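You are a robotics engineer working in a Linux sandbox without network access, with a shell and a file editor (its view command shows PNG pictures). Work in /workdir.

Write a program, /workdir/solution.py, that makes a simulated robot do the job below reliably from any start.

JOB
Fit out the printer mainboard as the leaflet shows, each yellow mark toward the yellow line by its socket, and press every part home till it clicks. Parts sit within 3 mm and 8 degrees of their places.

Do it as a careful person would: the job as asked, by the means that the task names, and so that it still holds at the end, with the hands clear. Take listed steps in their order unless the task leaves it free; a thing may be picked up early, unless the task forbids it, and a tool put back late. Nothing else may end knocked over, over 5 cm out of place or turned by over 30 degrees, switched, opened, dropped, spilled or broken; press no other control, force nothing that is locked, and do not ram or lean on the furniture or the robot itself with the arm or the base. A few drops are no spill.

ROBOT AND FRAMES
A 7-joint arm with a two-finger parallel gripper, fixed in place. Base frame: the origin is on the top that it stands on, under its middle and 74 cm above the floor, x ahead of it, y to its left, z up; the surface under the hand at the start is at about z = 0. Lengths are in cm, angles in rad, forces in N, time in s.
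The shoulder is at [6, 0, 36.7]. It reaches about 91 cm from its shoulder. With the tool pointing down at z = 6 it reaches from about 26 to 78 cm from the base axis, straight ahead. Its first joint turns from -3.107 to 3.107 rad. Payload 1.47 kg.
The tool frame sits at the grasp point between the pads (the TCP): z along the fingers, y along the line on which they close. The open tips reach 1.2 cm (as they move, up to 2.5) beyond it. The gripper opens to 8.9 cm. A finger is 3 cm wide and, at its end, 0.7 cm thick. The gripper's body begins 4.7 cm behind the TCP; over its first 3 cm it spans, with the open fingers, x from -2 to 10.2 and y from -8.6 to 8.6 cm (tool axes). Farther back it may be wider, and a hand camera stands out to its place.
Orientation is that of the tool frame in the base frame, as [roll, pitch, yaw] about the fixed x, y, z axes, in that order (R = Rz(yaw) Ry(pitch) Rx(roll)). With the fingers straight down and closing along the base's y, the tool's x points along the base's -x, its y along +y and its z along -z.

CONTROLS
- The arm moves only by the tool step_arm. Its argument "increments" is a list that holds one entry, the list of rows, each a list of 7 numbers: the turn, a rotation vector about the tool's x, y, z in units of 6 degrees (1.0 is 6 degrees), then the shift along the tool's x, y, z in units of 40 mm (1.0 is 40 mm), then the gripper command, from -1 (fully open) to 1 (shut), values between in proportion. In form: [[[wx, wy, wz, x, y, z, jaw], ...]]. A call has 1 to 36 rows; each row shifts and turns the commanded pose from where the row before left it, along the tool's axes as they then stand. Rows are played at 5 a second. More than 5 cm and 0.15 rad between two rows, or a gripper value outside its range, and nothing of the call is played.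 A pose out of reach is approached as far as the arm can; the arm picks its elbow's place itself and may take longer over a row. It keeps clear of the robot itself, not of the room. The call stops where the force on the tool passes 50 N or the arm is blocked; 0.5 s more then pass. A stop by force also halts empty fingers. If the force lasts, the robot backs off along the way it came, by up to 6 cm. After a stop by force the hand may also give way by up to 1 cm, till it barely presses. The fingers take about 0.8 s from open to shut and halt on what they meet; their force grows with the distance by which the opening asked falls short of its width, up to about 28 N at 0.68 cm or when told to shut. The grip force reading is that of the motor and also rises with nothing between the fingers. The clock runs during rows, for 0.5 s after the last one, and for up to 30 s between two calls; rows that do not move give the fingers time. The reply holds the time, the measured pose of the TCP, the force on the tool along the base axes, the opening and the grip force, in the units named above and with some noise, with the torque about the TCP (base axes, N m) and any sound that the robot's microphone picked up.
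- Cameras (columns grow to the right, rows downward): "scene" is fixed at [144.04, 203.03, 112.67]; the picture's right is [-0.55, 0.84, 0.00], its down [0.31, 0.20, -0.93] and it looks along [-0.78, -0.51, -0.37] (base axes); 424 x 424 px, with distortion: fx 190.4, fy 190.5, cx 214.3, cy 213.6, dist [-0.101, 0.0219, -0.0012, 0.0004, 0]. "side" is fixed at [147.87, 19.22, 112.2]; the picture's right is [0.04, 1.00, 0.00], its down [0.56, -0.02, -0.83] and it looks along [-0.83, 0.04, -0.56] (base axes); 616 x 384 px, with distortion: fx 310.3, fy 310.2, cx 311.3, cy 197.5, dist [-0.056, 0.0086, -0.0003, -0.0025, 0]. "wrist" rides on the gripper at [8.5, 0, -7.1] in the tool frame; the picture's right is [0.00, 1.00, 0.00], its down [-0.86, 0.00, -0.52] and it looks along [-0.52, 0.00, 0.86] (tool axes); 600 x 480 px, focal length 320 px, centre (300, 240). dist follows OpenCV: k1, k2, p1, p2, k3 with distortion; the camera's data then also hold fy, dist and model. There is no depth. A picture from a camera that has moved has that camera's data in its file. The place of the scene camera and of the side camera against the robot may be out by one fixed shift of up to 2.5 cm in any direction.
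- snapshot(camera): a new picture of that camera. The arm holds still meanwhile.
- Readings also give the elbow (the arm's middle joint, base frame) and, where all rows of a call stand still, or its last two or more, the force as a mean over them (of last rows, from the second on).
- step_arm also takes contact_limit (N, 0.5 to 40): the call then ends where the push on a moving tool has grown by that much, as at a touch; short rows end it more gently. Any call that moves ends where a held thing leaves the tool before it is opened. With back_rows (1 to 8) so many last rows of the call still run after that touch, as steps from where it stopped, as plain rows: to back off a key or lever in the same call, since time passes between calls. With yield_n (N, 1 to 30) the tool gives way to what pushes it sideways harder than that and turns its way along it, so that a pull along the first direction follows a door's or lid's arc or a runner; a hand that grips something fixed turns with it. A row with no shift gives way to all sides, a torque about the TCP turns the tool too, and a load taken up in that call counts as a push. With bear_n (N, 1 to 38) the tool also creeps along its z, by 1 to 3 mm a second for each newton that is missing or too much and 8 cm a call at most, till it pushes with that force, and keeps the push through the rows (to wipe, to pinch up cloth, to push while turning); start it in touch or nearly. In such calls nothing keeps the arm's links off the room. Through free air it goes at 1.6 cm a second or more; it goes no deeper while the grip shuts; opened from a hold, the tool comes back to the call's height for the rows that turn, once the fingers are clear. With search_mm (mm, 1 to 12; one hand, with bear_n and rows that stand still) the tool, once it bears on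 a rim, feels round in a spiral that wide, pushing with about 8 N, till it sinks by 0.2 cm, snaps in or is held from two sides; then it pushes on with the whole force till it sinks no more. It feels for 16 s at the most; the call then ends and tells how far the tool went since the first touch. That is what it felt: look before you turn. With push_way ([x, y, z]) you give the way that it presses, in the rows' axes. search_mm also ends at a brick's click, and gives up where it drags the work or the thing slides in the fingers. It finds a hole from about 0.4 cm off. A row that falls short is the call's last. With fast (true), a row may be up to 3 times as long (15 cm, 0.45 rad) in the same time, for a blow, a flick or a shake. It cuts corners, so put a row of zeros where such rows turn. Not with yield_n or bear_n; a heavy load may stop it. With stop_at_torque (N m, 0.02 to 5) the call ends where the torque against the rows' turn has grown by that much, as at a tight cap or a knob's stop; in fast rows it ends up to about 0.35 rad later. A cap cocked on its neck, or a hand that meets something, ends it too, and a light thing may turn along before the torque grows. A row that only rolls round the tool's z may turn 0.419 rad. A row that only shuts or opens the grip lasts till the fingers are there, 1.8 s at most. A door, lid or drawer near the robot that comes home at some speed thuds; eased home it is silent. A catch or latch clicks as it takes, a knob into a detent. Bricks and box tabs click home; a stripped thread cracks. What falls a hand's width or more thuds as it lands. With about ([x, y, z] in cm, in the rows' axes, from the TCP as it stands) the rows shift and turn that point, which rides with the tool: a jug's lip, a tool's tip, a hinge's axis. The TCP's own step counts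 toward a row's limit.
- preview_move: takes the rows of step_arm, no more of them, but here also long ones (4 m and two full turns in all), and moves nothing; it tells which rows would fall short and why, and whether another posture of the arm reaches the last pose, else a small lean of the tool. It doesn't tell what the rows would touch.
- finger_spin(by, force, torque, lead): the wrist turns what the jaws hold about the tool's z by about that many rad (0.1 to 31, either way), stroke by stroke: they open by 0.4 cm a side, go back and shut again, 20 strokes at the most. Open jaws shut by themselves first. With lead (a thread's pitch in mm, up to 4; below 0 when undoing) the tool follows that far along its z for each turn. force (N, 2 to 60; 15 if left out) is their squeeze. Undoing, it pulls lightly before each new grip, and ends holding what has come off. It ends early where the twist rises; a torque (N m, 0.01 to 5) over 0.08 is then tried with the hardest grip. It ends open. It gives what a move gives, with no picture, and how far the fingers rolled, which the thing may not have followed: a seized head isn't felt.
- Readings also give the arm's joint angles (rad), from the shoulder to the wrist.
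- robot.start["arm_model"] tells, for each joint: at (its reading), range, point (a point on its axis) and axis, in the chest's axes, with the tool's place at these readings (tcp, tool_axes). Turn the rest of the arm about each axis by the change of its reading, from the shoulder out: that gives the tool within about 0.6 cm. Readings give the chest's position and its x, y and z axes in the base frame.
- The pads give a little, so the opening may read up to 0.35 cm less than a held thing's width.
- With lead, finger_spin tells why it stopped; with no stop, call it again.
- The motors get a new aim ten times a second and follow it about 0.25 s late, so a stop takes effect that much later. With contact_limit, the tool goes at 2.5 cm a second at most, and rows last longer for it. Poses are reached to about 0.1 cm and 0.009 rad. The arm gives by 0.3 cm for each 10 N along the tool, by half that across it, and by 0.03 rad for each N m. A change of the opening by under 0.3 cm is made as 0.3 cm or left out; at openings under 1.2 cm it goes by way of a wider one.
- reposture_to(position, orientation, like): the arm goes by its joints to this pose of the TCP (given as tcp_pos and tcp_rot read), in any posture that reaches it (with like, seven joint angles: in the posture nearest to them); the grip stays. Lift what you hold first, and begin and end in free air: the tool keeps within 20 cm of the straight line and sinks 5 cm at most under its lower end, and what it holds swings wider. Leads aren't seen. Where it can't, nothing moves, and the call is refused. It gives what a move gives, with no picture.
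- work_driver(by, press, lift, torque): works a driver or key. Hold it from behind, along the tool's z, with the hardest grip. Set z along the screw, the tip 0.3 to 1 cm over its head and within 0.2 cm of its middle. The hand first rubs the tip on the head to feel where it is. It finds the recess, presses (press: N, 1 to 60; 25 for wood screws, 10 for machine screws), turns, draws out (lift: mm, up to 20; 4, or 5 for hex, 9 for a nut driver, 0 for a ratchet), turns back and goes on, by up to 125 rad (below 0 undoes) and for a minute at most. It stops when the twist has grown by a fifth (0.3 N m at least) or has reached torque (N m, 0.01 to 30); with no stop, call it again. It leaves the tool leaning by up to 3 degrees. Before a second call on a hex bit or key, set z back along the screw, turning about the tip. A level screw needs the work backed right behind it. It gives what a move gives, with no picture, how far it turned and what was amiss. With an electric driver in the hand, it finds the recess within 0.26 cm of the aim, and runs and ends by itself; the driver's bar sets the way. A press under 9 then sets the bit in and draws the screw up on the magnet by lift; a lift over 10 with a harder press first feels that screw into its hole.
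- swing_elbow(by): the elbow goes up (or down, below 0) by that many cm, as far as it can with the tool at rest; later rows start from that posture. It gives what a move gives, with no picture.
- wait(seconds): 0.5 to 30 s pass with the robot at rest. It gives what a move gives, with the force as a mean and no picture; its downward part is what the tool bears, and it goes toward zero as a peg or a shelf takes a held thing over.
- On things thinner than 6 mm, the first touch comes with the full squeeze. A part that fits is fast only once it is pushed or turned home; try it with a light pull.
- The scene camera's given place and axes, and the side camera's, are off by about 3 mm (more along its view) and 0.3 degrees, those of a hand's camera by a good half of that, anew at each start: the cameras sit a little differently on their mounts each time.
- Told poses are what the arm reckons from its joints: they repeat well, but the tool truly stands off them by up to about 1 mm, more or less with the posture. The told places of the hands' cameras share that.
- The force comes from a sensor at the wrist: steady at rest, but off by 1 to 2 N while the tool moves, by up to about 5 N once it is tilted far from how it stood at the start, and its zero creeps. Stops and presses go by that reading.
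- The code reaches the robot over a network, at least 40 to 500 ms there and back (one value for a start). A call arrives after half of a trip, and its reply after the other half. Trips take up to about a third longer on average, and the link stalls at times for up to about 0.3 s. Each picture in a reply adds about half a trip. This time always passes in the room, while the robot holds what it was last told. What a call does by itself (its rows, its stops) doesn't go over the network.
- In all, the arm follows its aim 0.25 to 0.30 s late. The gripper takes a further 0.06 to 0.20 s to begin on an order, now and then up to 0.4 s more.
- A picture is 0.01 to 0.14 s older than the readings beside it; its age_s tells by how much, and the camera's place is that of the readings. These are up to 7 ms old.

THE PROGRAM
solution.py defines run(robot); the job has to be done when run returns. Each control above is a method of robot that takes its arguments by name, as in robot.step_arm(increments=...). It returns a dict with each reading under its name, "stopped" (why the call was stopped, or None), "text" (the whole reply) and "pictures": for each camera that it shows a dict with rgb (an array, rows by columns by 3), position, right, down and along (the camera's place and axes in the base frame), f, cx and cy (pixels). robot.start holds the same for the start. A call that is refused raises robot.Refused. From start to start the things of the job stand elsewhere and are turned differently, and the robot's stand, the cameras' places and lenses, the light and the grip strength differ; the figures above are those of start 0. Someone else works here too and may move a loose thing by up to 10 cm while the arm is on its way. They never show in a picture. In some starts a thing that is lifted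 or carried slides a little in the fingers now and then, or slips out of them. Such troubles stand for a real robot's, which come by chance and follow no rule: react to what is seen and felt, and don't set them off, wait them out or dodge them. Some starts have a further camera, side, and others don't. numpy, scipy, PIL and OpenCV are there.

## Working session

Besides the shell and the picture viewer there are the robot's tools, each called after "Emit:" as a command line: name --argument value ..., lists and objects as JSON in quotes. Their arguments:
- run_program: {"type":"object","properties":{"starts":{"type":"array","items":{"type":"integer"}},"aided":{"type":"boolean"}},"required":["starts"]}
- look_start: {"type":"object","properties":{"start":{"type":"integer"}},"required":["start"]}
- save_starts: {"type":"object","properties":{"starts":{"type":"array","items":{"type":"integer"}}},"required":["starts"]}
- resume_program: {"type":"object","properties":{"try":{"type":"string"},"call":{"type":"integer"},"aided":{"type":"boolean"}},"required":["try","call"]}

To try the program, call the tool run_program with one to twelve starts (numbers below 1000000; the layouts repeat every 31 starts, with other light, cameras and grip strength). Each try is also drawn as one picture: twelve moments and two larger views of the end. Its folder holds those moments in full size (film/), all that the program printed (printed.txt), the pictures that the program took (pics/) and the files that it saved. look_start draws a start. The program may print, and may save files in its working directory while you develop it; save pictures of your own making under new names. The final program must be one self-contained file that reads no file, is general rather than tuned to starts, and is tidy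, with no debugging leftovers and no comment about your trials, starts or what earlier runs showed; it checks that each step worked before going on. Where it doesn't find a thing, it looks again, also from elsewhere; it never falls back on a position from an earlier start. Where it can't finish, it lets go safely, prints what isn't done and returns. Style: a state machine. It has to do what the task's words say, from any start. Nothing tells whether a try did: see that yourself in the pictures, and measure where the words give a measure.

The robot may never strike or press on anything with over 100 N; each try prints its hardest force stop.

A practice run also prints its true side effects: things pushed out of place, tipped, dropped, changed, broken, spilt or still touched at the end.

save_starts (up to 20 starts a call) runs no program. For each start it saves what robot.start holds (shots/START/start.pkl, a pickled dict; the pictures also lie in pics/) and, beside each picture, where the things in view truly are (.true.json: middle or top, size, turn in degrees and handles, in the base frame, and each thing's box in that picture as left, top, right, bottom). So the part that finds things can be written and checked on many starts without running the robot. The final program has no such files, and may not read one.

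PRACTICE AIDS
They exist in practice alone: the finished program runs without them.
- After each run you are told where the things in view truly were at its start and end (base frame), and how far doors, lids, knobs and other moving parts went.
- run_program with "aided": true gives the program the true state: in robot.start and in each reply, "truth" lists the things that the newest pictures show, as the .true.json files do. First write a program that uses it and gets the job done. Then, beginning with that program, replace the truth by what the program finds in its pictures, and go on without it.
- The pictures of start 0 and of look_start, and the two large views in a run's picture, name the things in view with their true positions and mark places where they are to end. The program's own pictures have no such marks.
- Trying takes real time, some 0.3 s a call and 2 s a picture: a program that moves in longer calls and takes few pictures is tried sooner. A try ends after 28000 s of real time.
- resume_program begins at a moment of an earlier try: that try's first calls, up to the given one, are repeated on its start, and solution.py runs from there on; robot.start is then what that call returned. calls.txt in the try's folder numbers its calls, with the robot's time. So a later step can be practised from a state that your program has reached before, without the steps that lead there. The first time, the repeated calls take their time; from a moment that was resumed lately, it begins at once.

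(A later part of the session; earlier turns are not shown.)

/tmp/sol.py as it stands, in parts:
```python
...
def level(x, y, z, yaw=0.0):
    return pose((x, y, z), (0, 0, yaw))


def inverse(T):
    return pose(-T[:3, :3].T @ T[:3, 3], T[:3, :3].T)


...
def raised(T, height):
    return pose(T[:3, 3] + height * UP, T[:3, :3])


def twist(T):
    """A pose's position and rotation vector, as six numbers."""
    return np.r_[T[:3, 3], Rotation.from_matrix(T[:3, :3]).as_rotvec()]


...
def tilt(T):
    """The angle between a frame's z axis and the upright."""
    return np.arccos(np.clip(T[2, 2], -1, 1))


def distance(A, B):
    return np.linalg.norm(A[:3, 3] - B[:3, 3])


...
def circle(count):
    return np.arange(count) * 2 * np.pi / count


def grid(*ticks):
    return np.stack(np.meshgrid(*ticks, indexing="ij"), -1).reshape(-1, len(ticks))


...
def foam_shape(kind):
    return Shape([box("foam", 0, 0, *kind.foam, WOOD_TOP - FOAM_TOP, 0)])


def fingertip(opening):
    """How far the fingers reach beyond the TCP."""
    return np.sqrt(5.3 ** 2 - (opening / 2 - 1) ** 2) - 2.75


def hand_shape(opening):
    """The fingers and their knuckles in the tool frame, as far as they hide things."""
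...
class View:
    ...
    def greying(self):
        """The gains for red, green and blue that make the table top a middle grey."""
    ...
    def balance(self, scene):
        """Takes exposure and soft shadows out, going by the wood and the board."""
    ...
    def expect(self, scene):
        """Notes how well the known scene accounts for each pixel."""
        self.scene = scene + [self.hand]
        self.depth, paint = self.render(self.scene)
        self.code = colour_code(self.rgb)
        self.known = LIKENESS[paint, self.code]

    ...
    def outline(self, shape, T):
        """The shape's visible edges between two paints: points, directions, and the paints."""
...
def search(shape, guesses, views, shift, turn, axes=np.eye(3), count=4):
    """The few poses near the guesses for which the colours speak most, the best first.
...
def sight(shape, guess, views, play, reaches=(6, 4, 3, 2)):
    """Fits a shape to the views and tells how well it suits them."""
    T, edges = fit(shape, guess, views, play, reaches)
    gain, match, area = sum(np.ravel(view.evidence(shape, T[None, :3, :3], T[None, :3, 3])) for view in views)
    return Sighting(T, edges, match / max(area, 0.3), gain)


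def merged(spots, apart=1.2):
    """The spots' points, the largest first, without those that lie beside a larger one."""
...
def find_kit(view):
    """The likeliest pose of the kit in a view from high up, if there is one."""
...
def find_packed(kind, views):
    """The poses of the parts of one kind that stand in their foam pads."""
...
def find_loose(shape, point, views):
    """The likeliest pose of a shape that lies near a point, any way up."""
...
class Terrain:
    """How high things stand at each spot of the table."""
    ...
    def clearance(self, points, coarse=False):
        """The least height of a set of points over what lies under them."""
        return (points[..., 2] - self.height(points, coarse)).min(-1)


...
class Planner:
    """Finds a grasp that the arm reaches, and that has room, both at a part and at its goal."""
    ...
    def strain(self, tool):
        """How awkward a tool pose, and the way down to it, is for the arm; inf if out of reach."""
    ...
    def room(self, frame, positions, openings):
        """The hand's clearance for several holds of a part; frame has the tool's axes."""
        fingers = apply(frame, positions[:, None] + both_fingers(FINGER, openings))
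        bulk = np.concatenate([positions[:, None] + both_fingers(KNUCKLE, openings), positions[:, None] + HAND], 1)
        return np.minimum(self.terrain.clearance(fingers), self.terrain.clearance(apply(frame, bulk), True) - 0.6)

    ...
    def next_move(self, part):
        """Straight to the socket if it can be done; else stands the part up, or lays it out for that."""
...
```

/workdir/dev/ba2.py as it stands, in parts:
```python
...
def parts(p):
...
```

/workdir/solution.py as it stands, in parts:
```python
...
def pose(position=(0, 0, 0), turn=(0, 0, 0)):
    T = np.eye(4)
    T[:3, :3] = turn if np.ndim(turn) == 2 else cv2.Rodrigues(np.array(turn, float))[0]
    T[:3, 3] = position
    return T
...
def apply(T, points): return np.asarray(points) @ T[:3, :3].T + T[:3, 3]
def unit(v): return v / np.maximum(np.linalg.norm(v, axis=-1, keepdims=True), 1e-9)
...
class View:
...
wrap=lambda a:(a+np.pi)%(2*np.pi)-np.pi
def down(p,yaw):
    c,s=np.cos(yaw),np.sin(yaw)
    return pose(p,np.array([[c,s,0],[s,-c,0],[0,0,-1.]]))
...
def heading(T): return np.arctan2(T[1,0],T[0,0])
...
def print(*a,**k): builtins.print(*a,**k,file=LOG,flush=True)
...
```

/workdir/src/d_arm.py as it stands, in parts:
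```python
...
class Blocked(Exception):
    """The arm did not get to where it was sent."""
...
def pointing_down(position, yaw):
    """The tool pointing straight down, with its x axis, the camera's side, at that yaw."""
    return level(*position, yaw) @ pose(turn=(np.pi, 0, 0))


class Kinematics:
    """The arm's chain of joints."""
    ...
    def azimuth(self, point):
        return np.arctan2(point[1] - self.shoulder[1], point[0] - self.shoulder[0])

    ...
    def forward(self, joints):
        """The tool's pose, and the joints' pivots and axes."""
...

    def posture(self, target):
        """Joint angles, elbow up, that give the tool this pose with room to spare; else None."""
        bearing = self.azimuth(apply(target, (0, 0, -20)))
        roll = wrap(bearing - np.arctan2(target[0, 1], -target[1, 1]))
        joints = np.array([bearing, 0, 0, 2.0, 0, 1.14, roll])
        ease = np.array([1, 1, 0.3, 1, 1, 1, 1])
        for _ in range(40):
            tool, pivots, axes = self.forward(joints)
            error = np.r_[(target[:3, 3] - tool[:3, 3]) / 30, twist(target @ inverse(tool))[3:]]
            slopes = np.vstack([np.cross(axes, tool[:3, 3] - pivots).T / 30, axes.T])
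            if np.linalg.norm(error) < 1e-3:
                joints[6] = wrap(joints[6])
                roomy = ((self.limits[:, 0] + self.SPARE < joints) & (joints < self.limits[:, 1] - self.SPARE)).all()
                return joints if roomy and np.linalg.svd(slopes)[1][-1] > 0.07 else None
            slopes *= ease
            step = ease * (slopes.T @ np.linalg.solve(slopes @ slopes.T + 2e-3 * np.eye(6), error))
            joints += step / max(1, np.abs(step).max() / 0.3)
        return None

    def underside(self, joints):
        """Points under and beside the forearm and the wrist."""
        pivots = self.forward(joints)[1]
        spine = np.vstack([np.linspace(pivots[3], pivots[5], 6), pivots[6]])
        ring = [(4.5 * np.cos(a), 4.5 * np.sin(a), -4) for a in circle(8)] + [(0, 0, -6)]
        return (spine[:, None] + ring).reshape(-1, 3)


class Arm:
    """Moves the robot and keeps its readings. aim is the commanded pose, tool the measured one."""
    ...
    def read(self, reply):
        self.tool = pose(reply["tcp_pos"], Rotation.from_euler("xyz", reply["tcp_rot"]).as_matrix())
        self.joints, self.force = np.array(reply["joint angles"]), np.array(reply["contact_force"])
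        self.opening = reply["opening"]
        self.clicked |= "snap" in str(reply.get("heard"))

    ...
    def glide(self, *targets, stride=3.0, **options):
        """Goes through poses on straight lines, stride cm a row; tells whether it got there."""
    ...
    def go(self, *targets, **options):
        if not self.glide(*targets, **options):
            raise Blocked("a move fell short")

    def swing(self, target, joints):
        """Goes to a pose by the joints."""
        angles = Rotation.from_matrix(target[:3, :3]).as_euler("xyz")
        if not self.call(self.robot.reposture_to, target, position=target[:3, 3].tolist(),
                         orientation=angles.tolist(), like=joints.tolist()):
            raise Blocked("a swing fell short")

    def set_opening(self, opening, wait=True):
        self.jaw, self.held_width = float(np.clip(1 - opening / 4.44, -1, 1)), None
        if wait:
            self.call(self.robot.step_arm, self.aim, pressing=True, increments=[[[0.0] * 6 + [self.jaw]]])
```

```bash
cd /workdir; cat > src/f_job.py <<'E'
# ---------------------------------------------------------------- the job

@dataclass(eq=False)
class Part:
    """One part to be fitted. Its poses are in the kit's frame."""
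    kind: Kind
    socket: np.ndarray
    place: np.ndarray = None                        # where it was last seen, or left
    foams: list = field(default_factory=list)       # pads that it can be stood in
    home: bool = False


class Job:
    """The state machine. Each state is a method that returns the next state, or None at the end."""

    TRAVEL_HEIGHT = 13.0    # of the TCP
    PICKS = 10              # per part
    FEELS = [(0, 0), (0, 0), (0.14, 0), (-0.14, 0), (0, 0.12), (0, -0.12), (0.28, 0), (-0.28, 0),
             (0.14, 0.14), (-0.14, -0.14), (0.14, -0.14), (-0.14, 0.14)]

    def __init__(self, robot):
        self.robot, self.arm, self.kinematics = robot, Arm(robot), Kinematics(robot.start)
        self.parts = [Part(kind, level(x, y, kind.seat)) for kind in KINDS for x, y in kind.sockets]
        self.kit, self.foams = None, []
        self.mount, self.gains = np.eye(4), np.ones(3)
        self.part = self.move = self.held = None
        self.picks = self.setbacks = self.reviews = 0
        self.shunned = []

    def run(self):
        state = self.seek_kit
        while state:
            try:
                state = state()
            except Slipped:
                state = self.after_slip
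            except (Blocked, KitMoved) as setback:
                self.setbacks += 1
                if self.setbacks > 25:
                    break
                state = self.seek_kit if isinstance(setback, KitMoved) else self.after_block
        self.finish()

    # ------------------------------------------------------------ what is known

    def scene(self, without=None):
        things = self.foams + [(part.kind.shape, part.place) for part in self.parts
                               if part is not without and part.place is not None]
        return [(KIT, self.kit)] + [(shape, self.kit @ place) for shape, place in things]

    def planner(self):
        terrain = Terrain(self.scene(self.part), self.kit)
        return Planner(self.kinematics, terrain, self.kit, self.part.kind, self.shunned)

    def note_place(self, T):
        """Notes where the present part is; a round one is given its handiest turn."""
        place = inverse(self.kit) @ T
        if self.part.kind.turns > 2:
            centre, z = apply(place, self.part.kind.shape.centre), place[:3, 2]
            z = UP * np.sign(z[2]) if abs(z[2]) > 0.985 else unit(z * (1, 1, abs(z[2]) > 0.15))
            x = np.array([1.0, 0, 0]) if abs(z[2]) == 1 else unit(np.cross(UP, z))
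            place = pose(centre, np.column_stack([x, np.cross(z, x), z])) @ pose(-self.part.kind.shape.centre)
        self.part.place = place

    # ------------------------------------------------------------ moving and looking

    def clear(self, terrain, joints):
        tool = self.kinematics.forward(joints)[0]
        points = apply(tool, np.vstack([HAND, grid((-2, 2), (-2, 2), [4.5])]))
        return terrain.clearance(np.vstack([points, self.kinematics.underside(joints)])) > 0.5

    def rise(self, height):
        if self.arm.tool[2, 3] < height - 0.5:
            self.arm.glide(raised(self.arm.aim, height - self.arm.aim[2, 3]))

    def travel(self, target):
        """Goes up, swings over to above the target, high enough to clear everything, and comes down."""
        terrain = Terrain(self.scene(), self.kit)
        for height in self.TRAVEL_HEIGHT + np.array([0, 4, 9, 16, 24]):
            ends = [raised(T, max(0, height - T[2, 3])) for T in (self.arm.tool, target)]
            start, end = (self.kinematics.posture(T, seed) for T, seed in zip(ends, (self.arm.joints, None)))
            start = self.arm.joints if start is None else start
            if end is not None and all(self.clear(terrain, joints) for joints in np.linspace(start, end, 14)[2:-1]):
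                self.rise(height)
                self.arm.swing(ends[1], end)
                if distance(ends[1], target) > 0.1:
                    self.arm.go(target)
                return
        raise Blocked("no clear way")

    def viewpoint(self, point, yaw, span, slant):
        """A tool pose from which the camera sees a point from span away, leaning if it has to."""
        terrain = Terrain(self.scene(), self.kit)
        upright = pointing_down((0, 0, 0), yaw) @ pose((span * np.sin(slant) - 8.5, 0, 7.1 - span * np.cos(slant)))
        for lean in (0, 0.15, -0.15, 0.3, -0.3, 0.5, -0.5, 0.7):
            target = pose(point, lean * np.cross(UP, self.kinematics.inward(point))) @ upright
            joints = self.kinematics.posture(target)
            if joints is not None and self.clear(terrain, joints):
                return target
        return None

    def snapshot(self):
        picture = self.robot.snapshot(camera="wrist")["pictures"]["wrist"]
        view = View(picture, self.mount, (hand_shape(self.arm.opening), self.arm.tool))
        view.rgb *= self.gains
        return view

    def look(self):
        """Takes a picture, and brings the kit's pose up to date with it."""
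        view = self.snapshot()
        view.balance(self.scene(self.part))
        view.expect(self.scene(self.part)[1:])
        guess = level(*self.kit[:2, 3], 0, heading(self.kit))
        if len(view.outline(KIT, guess)[0]) > 25:
            kit, edges = fit(KIT, guess, [view], (0.2, 0.2, 0.04, 0.001, 0.001, 0.01), (14, 8, 4, 2))
            if edges < 0.45:
                raise KitMoved
            self.kit = kit
        view.expect(self.scene(self.part))
        return view

    def look_around(self, point, count, span, slant, first=0.0):
        """Views of a point from that many sides."""
        yaws = self.kinematics.azimuth(point) + first + circle(count) - circle(count).mean()
        views = []
        for yaw in yaws[::1 if self.arm.joints[6] > 0 else -1]:
            target = self.viewpoint(point, yaw, span, slant)
            if target is not None:
                self.travel(target)
                views.append(self.look())
        return views

    def sight_held(self, view, touching):
        """Measures how the part lies in the fingers; its height is known if it touches the socket."""
        kind, tool = self.part.kind, self.arm.tool
        guess = tool @ self.held
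        closing = np.abs(self.held[1, :3]) > 0.7
        play = np.r_[np.where(closing, 0.02, 0.1), np.where(closing, 0.03, 0.003)]
        if touching:
            guess[2, 3], play[2] = (self.kit @ self.move.goal.place)[2, 3] + kind.stroke, 0.02
        seen = sight(kind.shape, guess, [view], play, (8, 5, 3, 2))
        if seen.edges < 0.75:
            slid = search(kind.shape, [guess] * 6, [view], (0.25, 0, 0.25), (0, 0.12, 0), tool[:3, :3], 2)
            seen = max([seen] + [sight(kind.shape, T, [view], play) for T in slid], key=lambda s: s.edges)
        if seen.edges > 0.5:
            self.held = inverse(tool) @ seen.place

    def push(self, target, stroke, most, doubt=np.inf):
        """Pushes down to a tool pose step by step, with a force of up to most.

        Returns how far short it ends, or None if it has not sunk by the time the force is doubt.
        """
        arm = self.arm
        arm.go(raised(target, stroke + 0.45))
        arm.go(raised(target, stroke + 0.2))
        zero, inward = arm.force, self.kinematics.inward(target[:3, 3])
        aside, force, met = np.zeros(3), np.zeros(3), None
        for depth in np.arange(stroke - 0.1, -2.2, -0.2):
            # The arm flexes outward under load, so its aim has to move inward.
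            aside += 0.008 * force * (1, 1, 0)
            if not arm.glide(pose(aside + 0.014 * max(force[2], 0) * inward + depth * UP) @ target, pressing=True):
                break
            force, short = arm.force - zero, arm.tool[2, 3] - target[2, 3]
            if met is None and force[2] > 2.5:
                met = short
            if arm.clicked or short < -0.3:
                break
            if force[2] > doubt and met - short < 0.07 and short > stroke - 0.3:
                return None
            if force[2] > most:
                break
        return arm.tool[2, 3] - target[2, 3]

    # ------------------------------------------------------------ states

    def seek_kit(self):
        """Looks down from high up, in one direction after another, till the kit is seen."""
        self.rise(42)
        for yaw, reach in ((-0.5, 52), (0.4, 52), (1.0, 52), (-1.1, 52), (-0.4, 40), (0.6, 40), (0.0, 60)):
            target = pose(self.kinematics.shoulder * (1, 1, 0)) @ level(0, 0, 0, yaw) @ pointing_down((reach, 0, 42), 0)
            self.arm.swing(target, self.kinematics.posture(target))
            view = self.snapshot()
            gains = view.greying()
            view.rgb *= gains
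            seen = find_kit(view)
            if seen and seen.edges > 0.65:
                self.kit, self.gains = level(*seen.place[:2, 3], 0, heading(seen.place)), self.gains * gains
                if self.arm.held_width:
                    return self.carry
                return self.locate if self.part else self.calibrate
        return None

    def calibrate(self):
        """Finds how the camera sits on the hand, from views of the mainboard all round."""
        middle, views = apply(self.kit, (0, 0, BOARD_TOP)), []
        for turn in (-2.3, -0.8, 0.8, 2.3):
            target = self.viewpoint(middle, self.kinematics.azimuth(middle) + turn, 19, 0.33)
            if target is not None:
                self.travel(target)
                views.append(self.snapshot())
                views[-1].balance(self.scene())
                views[-1].expect(self.scene()[1:])
        kit, edges = fit(KIT, self.kit, views, (1, 1, 0.03, 0.001, 0.001, 0.05), (20, 14, 9, 6, 4, 3, 2),
                         mount_play=(0.2, 0.2, 0.3, 0.004, 0.004, 0.004))
        if edges < 0.65:
            raise KitMoved
        self.kit, self.mount = kit, inverse(views[0].told) @ views[0].camera
        return self.next_part if self.foams else self.survey

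    def survey(self):
        """Finds the parts that stand in foam pads on both sides of the mainboard."""
        views = [view for side in SIDES
                 for view in self.look_around(apply(self.kit, (side * 21.5, 1.5, FOAM_TOP)), 3, 27, 0.27)]
        for kind in sorted((kind for kind in KINDS if kind.foam), key=lambda kind: -kind.shape.radius):
            for view in views:
                view.expect(self.scene())
            for part, T in zip([part for part in self.parts if part.kind is kind], find_packed(kind, views)):
                part.place = inverse(self.kit) @ T
                part.foams = [part.place]
                self.foams.append((foam_shape(kind), part.place))
        return self.next_part

    def next_part(self):
        self.part = next((part for part in self.parts if not part.home), None)
        self.picks = 0
        if not self.part:
            return self.review
        packed = self.part.foams and self.part.place is self.part.foams[0]
        return self.approach if packed else self.locate

    def locate(self):
        """Searches for the part, first where it was last, and measures its pose from three sides."""
        part, shape = self.part, self.part.kind.shape
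        self.arm.set_opening(7, wait=False)
        stations = [(x, y, 1) for y in (-10, 4, -24) for x in (22, 0, -22)] + [(40, -4, 0), (-40, -4, 0)]
        if part.place is not None:
            stations = [part.place[:3, 3]] * 2 + sorted(stations, key=lambda s: distance(pose(s), part.place))
        for count, station in enumerate(stations * 2):
            views = self.look_around(apply(self.kit, station), 1, 32, 0.27, first=(0, 1.6, -1.6)[count % 3])
            spots = [spot for view in views for spot in view.spots(part.kind.paint, 0.7, 0.3, 3 * shape.radius ** 2)]
            for point in merged(spots)[:5]:
                x, y, _ = apply(inverse(self.kit), point)
                if abs(x) > 50 or not -35 < y < 15 or not find_loose(shape, point, views).sure:
                    continue
                seen = find_loose(shape, point, self.look_around(point, 3, 19, 0.45) or views)
                if seen.sure:
                    self.note_place(seen.place)
                    return self.press if self.in_socket(part, 0.25, part.kind.stroke - 0.03) else self.approach
        return None

    def in_socket(self, part, lean, height):
        x, y, z = part.place[:3, 3] - part.socket[:3, 3]
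        turned = abs(wrap(heading(part.place) * part.kind.turns)) / part.kind.turns
        return np.hypot(x, y) < 0.2 and z < height and tilt(part.place) < lean and turned < 0.14

    def approach(self):
        """Plans a grasp, goes above it and, where the camera sees the part from there, checks it."""
        part = self.part
        self.picks += 1
        self.move = self.planner().next_move(part) if self.picks <= self.PICKS else None
        if not self.move:
            return self.locate if self.picks < self.PICKS else None
        grasp = self.kit @ part.place @ self.move.spin @ self.move.grasp
        self.travel(raised(grasp, self.TRAVEL_HEIGHT - grasp[2, 3]))
        self.arm.set_opening(self.move.width + self.move.gaps[0])
        if tilt(grasp) > 2.85 and tilt(part.place) < 0.1:
            view = self.look()
            seen = sight(part.kind.shape, self.kit @ part.place, [view], (0.2, 0.2, 0.01, 0.004, 0.004, 0.03))
            if seen.edges < 0.5:
                return self.locate
            self.note_place(seen.place)
        return self.grip

    def grip(self):
        arm, move = self.arm, self.move
        place = self.kit @ self.part.place @ move.spin
        grasp = place @ move.grasp
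        way = unit(UP - grasp[2, 1] * grasp[:3, 1])
        arm.go(pose(2.5 * way) @ grasp)
        if arm.glide(pose(0.4 * way) @ grasp, stride=0.5, contact_limit=6):
            arm.glide(grasp)
            arm.set_opening(0)
            if abs(arm.opening - move.width) < 0.25:
                arm.held_width = arm.opening
                x, _, z = (inverse(arm.tool) @ grasp)[:3, 3]
                self.held = pose((x, 0, z)) @ inverse(move.grasp)
                return self.carry
            arm.set_opening(arm.opening + move.gaps[0])
        self.shunned.append(grasp)
        return self.locate

    def carry(self):
        """Lifts the part and brings it over its goal."""
        arm = self.arm
        target = self.kit @ self.move.goal.place @ inverse(self.held)
        corners = self.part.kind.shape.corners
        start, end = (raised(T, max(0, 6 - apply(T @ self.held, corners)[..., 2].min())) for T in (arm.aim, target))
        arm.go(raised(arm.aim, 0.4), raised(arm.aim, 1), start, stride=2)
        joints = self.kinematics.posture(end)
        if joints is None or min(tilt(start), tilt(end)) < 2.7 or start[2, 3] > 20:
            self.travel(end)
            return self.align
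        # Turn the way round that keeps the last joint within its range.
        turn = joints[0] - joints[6] - self.kinematics.azimuth(start[:3, 3]) + arm.joints[6]
        turn += wrap(heading(end) - heading(start) - turn)
        rest = twist(inverse(level(0, 0, 0, turn) @ start) @ end)[3:]
        count = int(max(distance(start, end) / 2.8, (abs(turn) + np.linalg.norm(rest)) / 0.13)) + 1
        arm.go(*[pose(start[:3, 3] + share * (end - start)[:3, 3], share * turn * UP)
                 @ pose(turn=start[:3, :3]) @ pose(turn=share * rest) for share in np.arange(1, count + 1) / count])
        return self.align

    def align(self):
        if self.move.goal.what == "flat":
            return self.set_down
        self.sight_held(self.look(), touching=False)
        return self.insert

    def set_down(self):
        target = raised(self.kit @ self.move.goal.place @ inverse(self.held), self.move.fall)
        self.arm.go(raised(target, 0.8))
        self.arm.glide(raised(target, -0.1), stride=0.12, contact_limit=3)
        return self.let_go

    def insert(self):
        """Pushes the part in; where its pins stand on the rim, it looks again and feels around."""
        arm, goal, stroke = self.arm, self.move.goal, self.part.kind.stroke
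        arm.clicked = False
        for count, (x, y) in enumerate(self.FEELS):
            target = self.kit @ goal.place @ inverse(self.held)
            target[:3, 3] += x * np.cross(target[:3, 1], -UP) + y * target[:3, 1]
            forces = (28, 14) if goal.what == "socket" else (2.5, 2.5)
            if self.push(target, stroke, *forces) is not None:
                break
            if count % 4 == 0:
                self.sight_held(self.look(), touching=True)
            arm.go(raised(arm.tool, 0.3))
        return self.let_go

    def let_go(self):
        arm = self.arm
        arm.glide(arm.tool, pressing=True)
        self.part.place = inverse(self.kit) @ arm.tool @ self.held
        arm.set_opening(arm.opening + self.move.gaps[1])
        arm.glide(raised(arm.aim, 1), raised(arm.aim, 2), raised(arm.aim, max(3, self.TRAVEL_HEIGHT - arm.aim[2, 3])))
        return self.check if self.move.goal.what == "socket" else self.locate

    def check(self):
        """Looks whether the part is in its socket. It is home once it has clicked, too."""
        part, view = self.part, self.look()
        seen = max((sight(part.kind.shape, self.kit @ raised(part.socket, height), [view],
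                          (0.04, 0.04, 0.2, 0.03, 0.03, 0.03), (4, 3, 2)) for height in (0, 0.4)),
                   key=lambda sighting: sighting.edges)
        self.note_place(seen.place)
        if seen.edges < 0.55 or not self.in_socket(part, 0.2, part.kind.stroke):
            return self.locate
        part.home = self.arm.clicked and self.in_socket(part, 0.12, 0.2)
        return self.next_part if part.home else self.press

    def press(self):
        """Presses on the part with the shut fingertips."""
        arm, part, planner = self.arm, self.part, self.planner()
        self.picks += 1
        if self.picks > self.PICKS:
            return None
        crown = apply(self.kit @ part.socket, part.kind.crown) + fingertip(0) * UP
        targets = [pointing_down(crown, heading(self.kit) + yaw) for yaw in circle(4)]
        target = min(targets, key=lambda T: planner.strain(T) - 5 * min(planner.room(T, np.zeros((1, 3)), [0])[0], 0.3))
        self.travel(raised(target, 3))
        arm.set_opening(0)
        arm.clicked = False
        # A part that the full force leaves all the way down has clicked before.
        arm.clicked = self.push(target, part.kind.stroke, 38) < 0.2 or arm.clicked
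        arm.go(raised(arm.tool, 0.5), raised(arm.tool, self.TRAVEL_HEIGHT - arm.tool[2, 3]))
        return self.check

    def after_slip(self):
        self.part.place = inverse(self.kit) @ level(*self.arm.tool[:2, 3], BOARD_TOP)
        self.arm.set_opening(self.move.width + self.move.gaps[1])
        return self.locate

    def after_block(self):
        if self.arm.held_width:
            return self.carry
        if self.part and self.move and self.part.place is not None:
            self.shunned.append(self.kit @ self.part.place @ self.move.spin @ self.move.grasp)
        return self.locate if self.part else self.seek_kit

    def review(self):
        """Looks over the whole board once more."""
        views = self.look_around(apply(self.kit, (0, 0, SEAT)), 2, 24, 0.27)
        for part in self.parts:
            for view in views:
                view.expect(self.scene(part))
            seen = sight(part.kind.shape, self.kit @ part.socket, views, (0.1, 0.1, 0.2, 0.05, 0.05, 0.05), (4, 3, 2))
            part.place = inverse(self.kit) @ seen.place
            part.home = seen.edges > 0.5 and self.in_socket(part, 0.12, 0.2)
        self.reviews += 1
        return None if self.reviews > 2 or all(part.home for part in self.parts) else self.next_part

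    def finish(self):
        """Sets down what is still held, takes the hand clear and reports."""
        try:
            if self.arm.held_width:
                self.arm.glide(raised(self.arm.aim, -self.arm.aim[2, 3]), stride=0.4, contact_limit=3)
                self.arm.set_opening(self.arm.opening + 1)
            self.rise(22)
        except (Blocked, Slipped):
            print("The hand could not be taken clear.")
        missing = [part.kind.name for part in self.parts if not part.home]
        print("Not done: " + ", ".join(missing) if missing else "All parts are pressed home.")


def run(robot):
    Job(robot).run()
E
python3 - <<'E'
s=open('/workdir/src/d_arm.py').read()
s=s.replace('''    def posture(self, target):
        """Joint angles, elbow up, that give the tool this pose with room to spare; else None."""''','''    def posture(self, target, near=None):
        """Joint angles, elbow up or near those given, that reach a pose with room to spare; else None."""''').replace("joints = np.array([bearing, 0, 0, 2.0, 0, 1.14, roll])","joints = np.array([bearing, 0, 0, 2.0, 0, 1.14, roll] if near is None else near)")
open('/workdir/src/d_arm.py','w').write(s)
E
cat > dev/h_log.py <<'E'

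# ======== dev harness
import pickle,time,traceback,sys,os
LOG=None; JOB=None; NS=[0]
def log(*a): print(*a,file=LOG,flush=True)
def f2(v): return '['+' '.join('%.2f'%x for x in np.ravel(v))+']'
class Spy:
    def __init__(s,r): s.r=r; s.start=r.start; s.Refused=r.Refused; s.last=r.start; s.n=0
    def __getattr__(s,name):
        def call(**kw):
            s.n+=1
            try: d=getattr(s.r,name)(**kw)
            except s.r.Refused as e: log('   REFUSED',name,e); raise
            if name=='snapshot':
                J=JOB; NS[0]+=1
                e=dict(pictures=d['pictures'],truth=d.get('truth'),state={k:v for k,v in s.last.items() if k not in('pictures','truth')},kit=J.kit,mount=J.mount,gains=J.gains,held=J.held,part=J.parts.index(J.part) if J.part else None,places=[p.place for p in J.parts],foams=[p.foams for p in J.parts],goal=J.move and (J.move.goal.place,J.move.goal.what),st=J.st)
                pickle.dump(e,open(f's{NS[0]:03}_{J.st}.pkl','wb')); log(f'   #{s.n} snap',NS[0]); s.truth=d.get('truth')
            elif 'tcp_pos' in d:
                s.last=d; p=d['tcp_pos'] if JOB.kit is None else apply(inverse(JOB.kit),d['tcp_pos'])
                log(f'   #{s.n}',name[:4],'t%.0f'%d['clock'],f2(p),'F',d['contact_force'],'o',d['opening'],'j',' '.join('%.1f'%x for x in d['joint angles']),d['stopped'] or '',{k:v for k,v in d.items() if k not in s.start and not k.startswith(('joints allow','stops so','mean force'))} or '')
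            return d
        return call
def _wrap():
    g=globals()
    names=list(Job.__dict__); names=names[names.index('seek_kit'):]
    for n in names:
        if n=='in_socket' or not callable(getattr(Job,n)) or n.startswith('_'): continue
        def w(self,*a,_f=getattr(Job,n),_n=n):
            self.st=_n; log('>',_n,self.part and (self.parts.index(self.part),self.part.kind.name),'cpu%.0f'%time.process_time())
            try: r=_f(self,*a)
            except (Blocked,Slipped,KitMoved) as e: log('!!',repr(e)); raise
            if _n=='calibrate': log('  mount',twist(self.mount).round(4),'gains',f2(self.gains))
            if _n=='survey': log('  missing',[p.kind.name for p in self.parts if p.place is None])
            return r
        setattr(Job,n,w)
    def sg(shape,guess,views,*a,_f=sight):
        s=_f(shape,guess,views,*a)
        if sys._getframe(1).f_code.co_qualname.startswith('Job'): log('  sight e%.2f c%.2f g%.1f'%(s.edges,s.colours,s.gain),'d',f2(twist(inverse(guess)@s.place)),'at',f2(twist(inverse(JOB.kit)@s.place)))
        return s
    g['sight']=sg
    def fl(shape,point,views,_f=find_loose):
        s=_f(shape,point,views); log('  loose n%d e%.2f c%.2f g%.1f'%(len(views),s.edges,s.colours,s.gain),f2(apply(inverse(JOB.kit)@s.place,shape.centre)),'z',f2((inverse(JOB.kit)@s.place)[:3,2]),'x',f2((inverse(JOB.kit)@s.place)[:3,0])); return s
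    g['find_loose']=fl
    def lk(self,_f=Job.look):
        k=self.kit; v=_f(self); log('   kit d',f2(twist(inverse(k)@self.kit)*[1,1,1,57,57,57])); return v
    Job.look=lk
    def nm(self,part,_f=Planner.next_move):
        m=_f(self,part)
        if m:
            a,b=part.place@m.spin@m.grasp,m.goal.place@m.grasp
            log('  plan',m.goal.what,f2(m.goal.place[:3,3]),'close',m.grasp[:3,1].round().astype(int),'tip',f2(apply(m.grasp,(0,0,fingertip(m.width)))),'lean %.0f %.0f w %.2f'%(*np.degrees(np.arcsin([a[2,0],b[2,0]])),m.width),f2(m.gaps),'fall %.2f cost %.2f'%(m.fall,m.cost))
        else: log('!! no plan')
        return m
    Planner.next_move=nm
    def ps(self,target,*a,_f=Job.push,**k):
        r=_f(self,target,*a,**k); log('  push','RIM' if r is None else '%.2f'%r,'click',self.arm.clicked,'F',f2(self.arm.force),'off',f2((inverse(target)@self.arm.tool)[:3,3])); return r
    Job.push=ps
def hook(job): pass
def run(robot):
    global LOG,JOB
    LOG=open('log.txt','w'); _wrap(); JOB=Job(Spy(robot)); hook(JOB)
    try: JOB.run()
    except Exception: log(traceback.format_exc()); print(traceback.format_exc()[-400:])
E
cat > dev/build.py <<'E'
import sys,glob
s=''.join(open(f).read() for f in sorted(glob.glob('/workdir/src/[a-y]_*.py')))
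for h in sys.argv[1:]: s+=open(f'/workdir/dev/h_{h}.py').read()
compile(s,'solution.py','exec'); open('/workdir/solution.py','w').write(s); print(len(s.splitlines()),'lines')
E
python3 dev/build.py log; python3 -V
```

```text
1481 lines
Python 3.13.15
```

Emit:
run_program --starts '[31,36,59]' --aided true

```text
start 31: the program ran to its end; ended at 1264 s after 770 calls; force stops 1, the hardest at 306 N; side effects: none; picture: runs/010_start31/film.png
truly, at the start (base frame, cm): plug-in relay middle [67.8, -32.5, 3.0], turned -180.0 degrees; red fuse middle [67.8, -18.5, 2.8], turned -180.0 degrees; blue fuse middle [67.8, -25.5, 2.8], turned -90.0 degrees; purple processor module middle [62.0, -29.4, 2.7], turned -90.0 degrees; green terminal plug middle [73.6, -32.5, 3.0], turned -180.0 degrees; green terminal plug middle [73.6, -25.5, 3.0], turned -90.0 degrees; printer mainboard middle [46.0, -24.0, 2.8], turned -180.0 degrees; mainboard kit board middle [46.0, -25.5, 1.3], turned -180.0 degrees
truly, at the end (base frame, cm): stepper driver middle [39.8, -28.5, 3.9], turned 180.0 degrees; stepper driver middle [45.4, -28.5, 3.9], turned -180.0 degrees; stepper driver middle [48.2, -28.5, 3.9], turned -180.0 degrees; stepper driver middle [37.0, -28.5, 3.9], turned -180.0 degrees; stepper driver middle [42.6, -28.5, 3.9], turned -180.0 degrees; plug-in relay middle [51.6, -28.4, 3.9], turned -180.0 degrees; red fuse middle [67.7, -18.5, 2.8], turned -180.0 degrees; blue fuse middle [61.9, -21.1, 2.3], turned 61.0 degrees; purple processor module middle [45.7, -23.9, 3.7], turned -180.0 degrees; teal radio module middle [38.5, -23.9, 3.7], turned -180.0 degrees; green terminal plug middle [73.5, -32.5, 3.0], turned -180.0 degrees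; green terminal plug middle [73.5, -25.5, 3.0], turned -90.0 degrees; green terminal plug middle [73.5, -18.4, 3.0], turned -180.0 degrees; printer mainboard middle [45.8, -23.9, 2.8], turned -180.0 degrees; mainboard kit board middle [45.9, -25.5, 1.3], turned -180.0 degrees; mainboard leaflet middle [42.1, -49.8, 13.3], turned 177.0 degrees
truly, parts that move: brown mailer right inner wall turns from 90 (shut) to 0 (open) degrees: 0 at the start, 0 to 0 on the way, 0 at the end; brown mailer right outer wall turns from 90 (shut) to 0 (open) degrees: -0 at the start, -0 to -0 on the way, -0 at the end; brown mailer back wall turns from 90 (shut) to 0 (open) degrees: -0 at the start, -0 to -0 on the way, -0 at the end; brown mailer front wall turns from 90 (shut) to 0 (open) degrees: 0 at the start, 0 to 0 on the way, 0 at the end; brown mailer left outer wall turns from 90 (shut) to 0 (open) degrees: -0 at the start, -0 to -0 on the way, -0 at the end
Not done: blue fuse, red fuse, menu wheel, screen module, terminal plug, terminal plug, terminal plug

start 36: the program ran to its end; ended at 1091 s after 717 calls; force stops 0; side effects: none; picture: runs/010_start36/film.png
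truly, at the start (base frame, cm): red fuse middle [36.5, 22.2, 2.8], turned 90.0 degrees; blue fuse middle [29.5, 22.2, 2.8], turned -180.0 degrees; green terminal plug middle [29.5, 16.4, 3.0], turned -180.0 degrees; green terminal plug middle [36.5, 16.4, 3.0], turned 90.0 degrees
truly, at the end (base frame, cm): stepper driver middle [26.4, 44.5, 3.9], turned 90.0 degrees; stepper driver middle [26.4, 47.3, 3.9], turned 90.0 degrees; stepper driver middle [26.4, 41.7, 3.9], turned 90.0 degrees; stepper driver middle [26.4, 50.1, 3.9], turned 90.0 degrees; stepper driver middle [26.4, 52.9, 3.9], turned 90.0 degrees; plug-in relay middle [26.6, 38.3, 3.9], turned 90.0 degrees; red fuse middle [31.1, 38.3, 3.8], turned 90.0 degrees; blue fuse middle [35.4, 38.3, 3.8], turned 90.0 degrees; purple processor module middle [31.0, 44.2, 3.7], turned 90.0 degrees; teal radio module middle [31.0, 51.5, 3.6], turned 90.0 degrees; green terminal plug middle [22.5, 16.4, 3.0], turned 90.0 degrees; green terminal plug middle [29.5, 16.4, 3.0], turned -180.0 degrees; green terminal plug middle [36.6, 16.4, 3.0], turned 90.0 degrees; screen module middle [36.5, 63.0, 2.6], turned 90.0 degrees; menu wheel middle [39.7, 37.0, 2.3], turned -94.0 degrees; printer mainboard middle [31.0, 44.1, 2.8], turned 90.0 degrees
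Not done: menu wheel, screen module, terminal plug, terminal plug, terminal plug

start 59: the program ran to its end; ended at 524 s after 439 calls; force stops 0; side effects: none; picture: runs/010_start59/film.png
truly, at the start (base frame, cm): stepper driver middle [20.0, -32.5, 2.9], turned -180.0 degrees; plug-in relay middle [57.8, -32.5, 3.0], turned -180.0 degrees; blue fuse middle [57.8, -25.5, 2.8], turned -90.0 degrees; purple processor module middle [52.0, -29.4, 2.7], turned -90.0 degrees; teal radio module middle [20.0, -25.5, 2.6], turned -180.0 degrees; green terminal plug middle [63.6, -32.5, 3.0], turned -180.0 degrees; green terminal plug middle [63.6, -25.5, 3.0], turned -90.0 degrees; screen module middle [17.0, -18.5, 2.6], turned -180.0 degrees; mainboard leaflet middle [46.4, -49.8, 13.3], turned -177.0 degrees; printer mainboard middle [36.0, -24.0, 2.8], turned -180.0 degrees; mainboard kit board middle [36.0, -25.5, 1.3], turned -180.0 degrees
truly, at the end (base frame, cm): stepper driver middle [27.2, -28.8, 4.4], turned -180.0 degrees; stepper driver middle [35.6, -28.8, 4.4], turned -180.0 degrees; stepper driver middle [31.7, -24.5, 3.5], turned 39.0 degrees; stepper driver middle [38.4, -28.8, 4.4], turned 180.0 degrees; stepper driver middle [32.8, -28.8, 4.4], turned -180.0 degrees; plug-in relay middle [41.8, -28.6, 4.3], turned -180.0 degrees; red fuse middle [57.8, -18.5, 2.8], turned -180.0 degrees; purple processor module middle [52.0, -29.5, 2.7], turned -90.0 degrees; teal radio module middle [28.6, -24.2, 3.9], turned -180.0 degrees; screen module middle [17.0, -18.5, 2.6], turned -180.0 degrees; menu wheel middle [14.0, -14.6, 2.2], turned 178.0 degrees; printer mainboard middle [36.0, -24.3, 3.1], turned -180.0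 degrees; mainboard kit board middle [36.0, -25.5, 1.3], turned -180.0 degrees; mainboard leaflet middle [46.4, -49.8, 13.3], turned -177.0 degrees
Not done: radio module, processor module, blue fuse, red fuse, menu wheel, screen module, terminal plug, terminal plug, terminal plug
```

```bash
cd /workdir; wc -l src/*; sed -n 1,95p runs/010_start31/log.txt | grep -v "snap [0-9]" | cut -c1-170 | tail -n 58; grep -n "limit" runs/010_start31/log.txt | cut -c1-250
```

```text
   84 src/a_head.py
  255 src/b_model.py
  310 src/c_vision.py
  143 src/d_arm.py
  212 src/e_plan.py
  414 src/f_job.py
 1418 total
  missing ['menu wheel']
> next_part None cpu34
> approach (0, 'relay') cpu34
  plan socket [-5.80 4.40 3.38] close [0 1 0] tip [0.00 0.00 0.25] lean 0 0 w 1.87 [1.00 1.00] fall 0.00 cost 0.49
   #24 repo t82 [-21.84 8.50 12.96] F [0.3, -0.4, 0.3] o 8.87 j -0.5 1.1 -0.0 1.0 0.0 1.1 -0.5  
   #25 step t84 [-21.85 8.51 13.01] F [0.2, -0.4, 0.3] o 2.91 j -0.5 1.1 -0.0 1.0 0.0 1.1 -0.5  
   kit d [-0.03 -0.02 0.03 0.00 0.01 0.02]
  sight e1.00 c0.91 g3.4 d [0.03 0.01 -0.00 0.00 -0.00 -0.00] at [-21.80 8.49 2.46 -0.00 0.00 -0.00]
> grip (0, 'relay') cpu34
   #27 step t86 [-21.86 8.46 7.80] F [0.4, -0.5, 0.6] o 2.91 j -0.5 1.2 -0.0 1.0 0.0 1.0 -0.5  
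   #28 step t88 [-21.84 8.48 5.71] F [0.3, 0.1, 0.2] o 2.91 j -0.5 1.2 -0.0 0.9 0.0 1.0 -0.5  
   #29 step t89 [-21.74 8.49 5.28] F [0.3, 0.0, 0.2] o 2.91 j -0.5 1.2 -0.0 1.0 0.0 1.0 -0.5  
   #30 step t91 [-21.84 8.50 5.29] F [0.2, -0.3, 0.3] o 1.89 j -0.5 1.2 -0.0 0.9 0.0 1.0 -0.5  
> carry (0, 'relay') cpu34
   #31 step t93 [-21.79 8.48 9.34] F [0.6, -0.1, 0.0] o 1.89 j -0.5 1.1 -0.0 1.0 0.0 1.1 -0.5  
   #32 step t95 [-5.78 4.35 9.37] F [0.4, 0.3, 0.2] o 1.89 j -0.5 0.6 -0.0 2.0 0.0 0.6 -0.6  
> align (0, 'relay') cpu34
   kit d [0.00 -0.09 -0.01 0.00 -0.02 -0.04]
  sight e0.63 c0.72 g3.1 d [-0.04 -0.00 -0.05 -0.00 -0.00 0.00] at [-5.78 4.44 6.50 0.00 -0.00 -0.00]
  sight e0.40 c0.78 g3.3 d [0.07 0.00 0.07 0.00 0.01 -0.00] at [-4.99 4.44 5.81 0.00 -0.08 -0.00]
  sight e0.40 c0.78 g3.3 d [0.06 0.00 0.06 0.00 0.00 -0.00] at [-5.01 4.44 5.83 0.00 -0.09 -0.00]
> insert (0, 'relay') cpu34
   #34 step t97 [-5.86 4.41 7.34] F [0.2, 0.2, 0.6] o 1.89 j -0.5 0.6 -0.0 2.0 0.0 0.6 -0.6  
   #35 step t98 [-5.82 4.39 6.94] F [0.2, -0.1, 0.1] o 1.89 j -0.5 0.6 -0.0 2.0 0.0 0.5 -0.6  
   #36 step t100 [-5.79 4.44 6.83] F [-0.8, -0.3, 2.0] o 1.89 j -0.6 0.6 -0.0 2.0 0.0 0.5 -0.6  
   #37 step t101 [-5.82 4.41 6.76] F [-1.5, -0.7, 5.4] o 1.89 j -0.6 0.6 -0.0 2.0 0.0 0.5 -0.6  
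   #38 step t102 [-5.81 4.41 6.72] F [-1.2, 0.1, 7.8] o 1.89 j -0.6 0.6 -0.0 2.0 0.0 0.5 -0.6  
   #39 step t103 [-5.79 4.43 6.65] F [-2.8, 0.9, 11.0] o 1.89 j -0.6 0.6 -0.0 2.0 0.0 0.5 -0.6  
   #40 step t104 [-5.79 4.44 6.63] F [-2.2, 1.4, 12.8] o 1.89 j -0.6 0.6 -0.0 2.0 0.0 0.5 -0.6  
   #41 step t106 [-5.81 4.45 6.62] F [-4.0, 1.7, 16.9] o 1.89 j -0.6 0.7 -0.0 2.0 0.0 0.5 -0.6  
   #42 step t107 [-5.81 4.44 6.60] F [-4.1, 2.4, 19.9] o 1.89 j -0.6 0.7 -0.0 2.0 0.0 0.5 -0.6  
   #43 step t108 [-5.82 4.42 6.46] F [-2.4, 1.5, 19.8] o 1.89 j -0.6 0.7 -0.0 2.0 0.0 0.5 -0.6  
   #44 step t109 [-5.82 4.42 6.42] F [-4.3, 2.4, 24.0] o 1.89 j -0.6 0.7 -0.0 2.0 0.0 0.5 -0.6  
   #45 step t110 [-5.81 4.40 6.12] F [-1.0, 1.1, 19.9] o 1.89 j -0.6 0.7 -0.0 2.0 0.0 0.5 -0.6  {'heard': 'snap'}
  push -0.14 click True F [-1.00 1.10 19.90] off [0.02 -0.00 0.14]
> let_go (0, 'relay') cpu34
   #46 step t112 [-5.81 4.40 6.13] F [0.1, -0.5, 1.0] o 1.89 j -0.6 0.7 -0.0 2.0 0.0 0.5 -0.6  
   #47 step t113 [-5.80 4.36 6.09] F [0.2, 0.3, 0.1] o 2.88 j -0.6 0.7 -0.0 2.0 0.0 0.5 -0.6  
   #48 step t115 [-5.70 4.40 12.95] F [-0.2, 0.2, 0.3] o 2.88 j -0.6 0.5 -0.0 2.0 0.0 0.6 -0.6  
> check (0, 'relay') cpu34
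   kit d [-0.01 0.05 0.00 -0.00 0.00 0.05]
  sight e1.00 c0.92 g3.5 d [-0.01 0.01 -0.02 -0.01 -0.01 0.00] at [-5.81 4.41 3.36 -0.01 -0.01 0.00]
  sight e0.80 c0.88 g3.2 d [-0.01 0.01 -0.08 -0.01 -0.00 0.00] at [-5.81 4.41 3.70 -0.01 -0.00 0.00]
> next_part (0, 'relay') cpu35
> approach (1, 'stepper driver') cpu35
  plan socket [-2.40 4.60 3.38] close [1 0 0] tip [0.00 0.10 0.44] lean 0 0 w 0.93 [1.00 1.00] fall 0.00 cost 0.63
   #50 repo t120 [27.43 8.35 12.97] F [0.4, 0.1, 0.3] o 2.88 j -1.1 0.0 -0.1 2.7 0.0 0.4 -1.2  
   #51 step t122 [27.43 8.36 12.96] F [0.5, 0.1, 0.3] o 1.89 j -1.1 0.0 -0.1 2.7 0.0 0.4 -1.2  
   kit d [-0.02 -0.10 -0.02 -0.01 0.02 -0.15]
  sight e0.93 c0.83 g2.4 d [0.20 -0.08 0.00 0.00 0.00 -0.01] at [27.64 8.52 2.44 0.00 0.00 1.56]
> grip (1, 'stepper driver') cpu35
   #53 step t124 [27.48 8.55 7.88] F [0.3, -0.1, 0.2] o 1.89 j -1.1 0.2 -0.1 2.7 0.0 0.2 -1.2  
   #54 step t126 [27.56 8.52 5.77] F [0.1, 0.0, 0.3] o 1.89 j -1.2 0.3 -0.0 2.7 0.1 0.2 -1.2  
   #55 step t127 [27.54 8.59 5.39] F [0.1, 0.0, 0.4] o 1.89 j -1.2 0.3 -0.0 2.7 0.1 0.2 -1.2  
   #56 step t129 [27.55 8.52 5.40] F [0.2, 0.2, 0.5] o 0.96 j -1.2 0.3 -0.0 2.7 0.1 0.2 -1.2  
> carry (1, 'stepper driver') cpu35
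   #57 step t131 [27.55 8.46 9.56] F [0.2, 0.0, 0.5] o 0.96 j -1.1 0.2 -0.1 2.7 0.0 0.3 -1.2  
   #58 step t134 [-2.42 4.59 9.63] F [0.0, 0.0, 0.1] o 0.96 j -0.4 0.5 -0.2 2.1 0.2 0.6 0.8  
697:   #439 step t678 [-0.34 0.06 6.99] F [-0.9, 1.1, 2.6] o 0.0 j -0.5 0.5 -0.0 2.2 0.0 0.4 -0.5 stopped in row 1: the force on the tool passed its limit at 306 N (the readings are from after the stop); the commanded pose is now the measured one {'h
```

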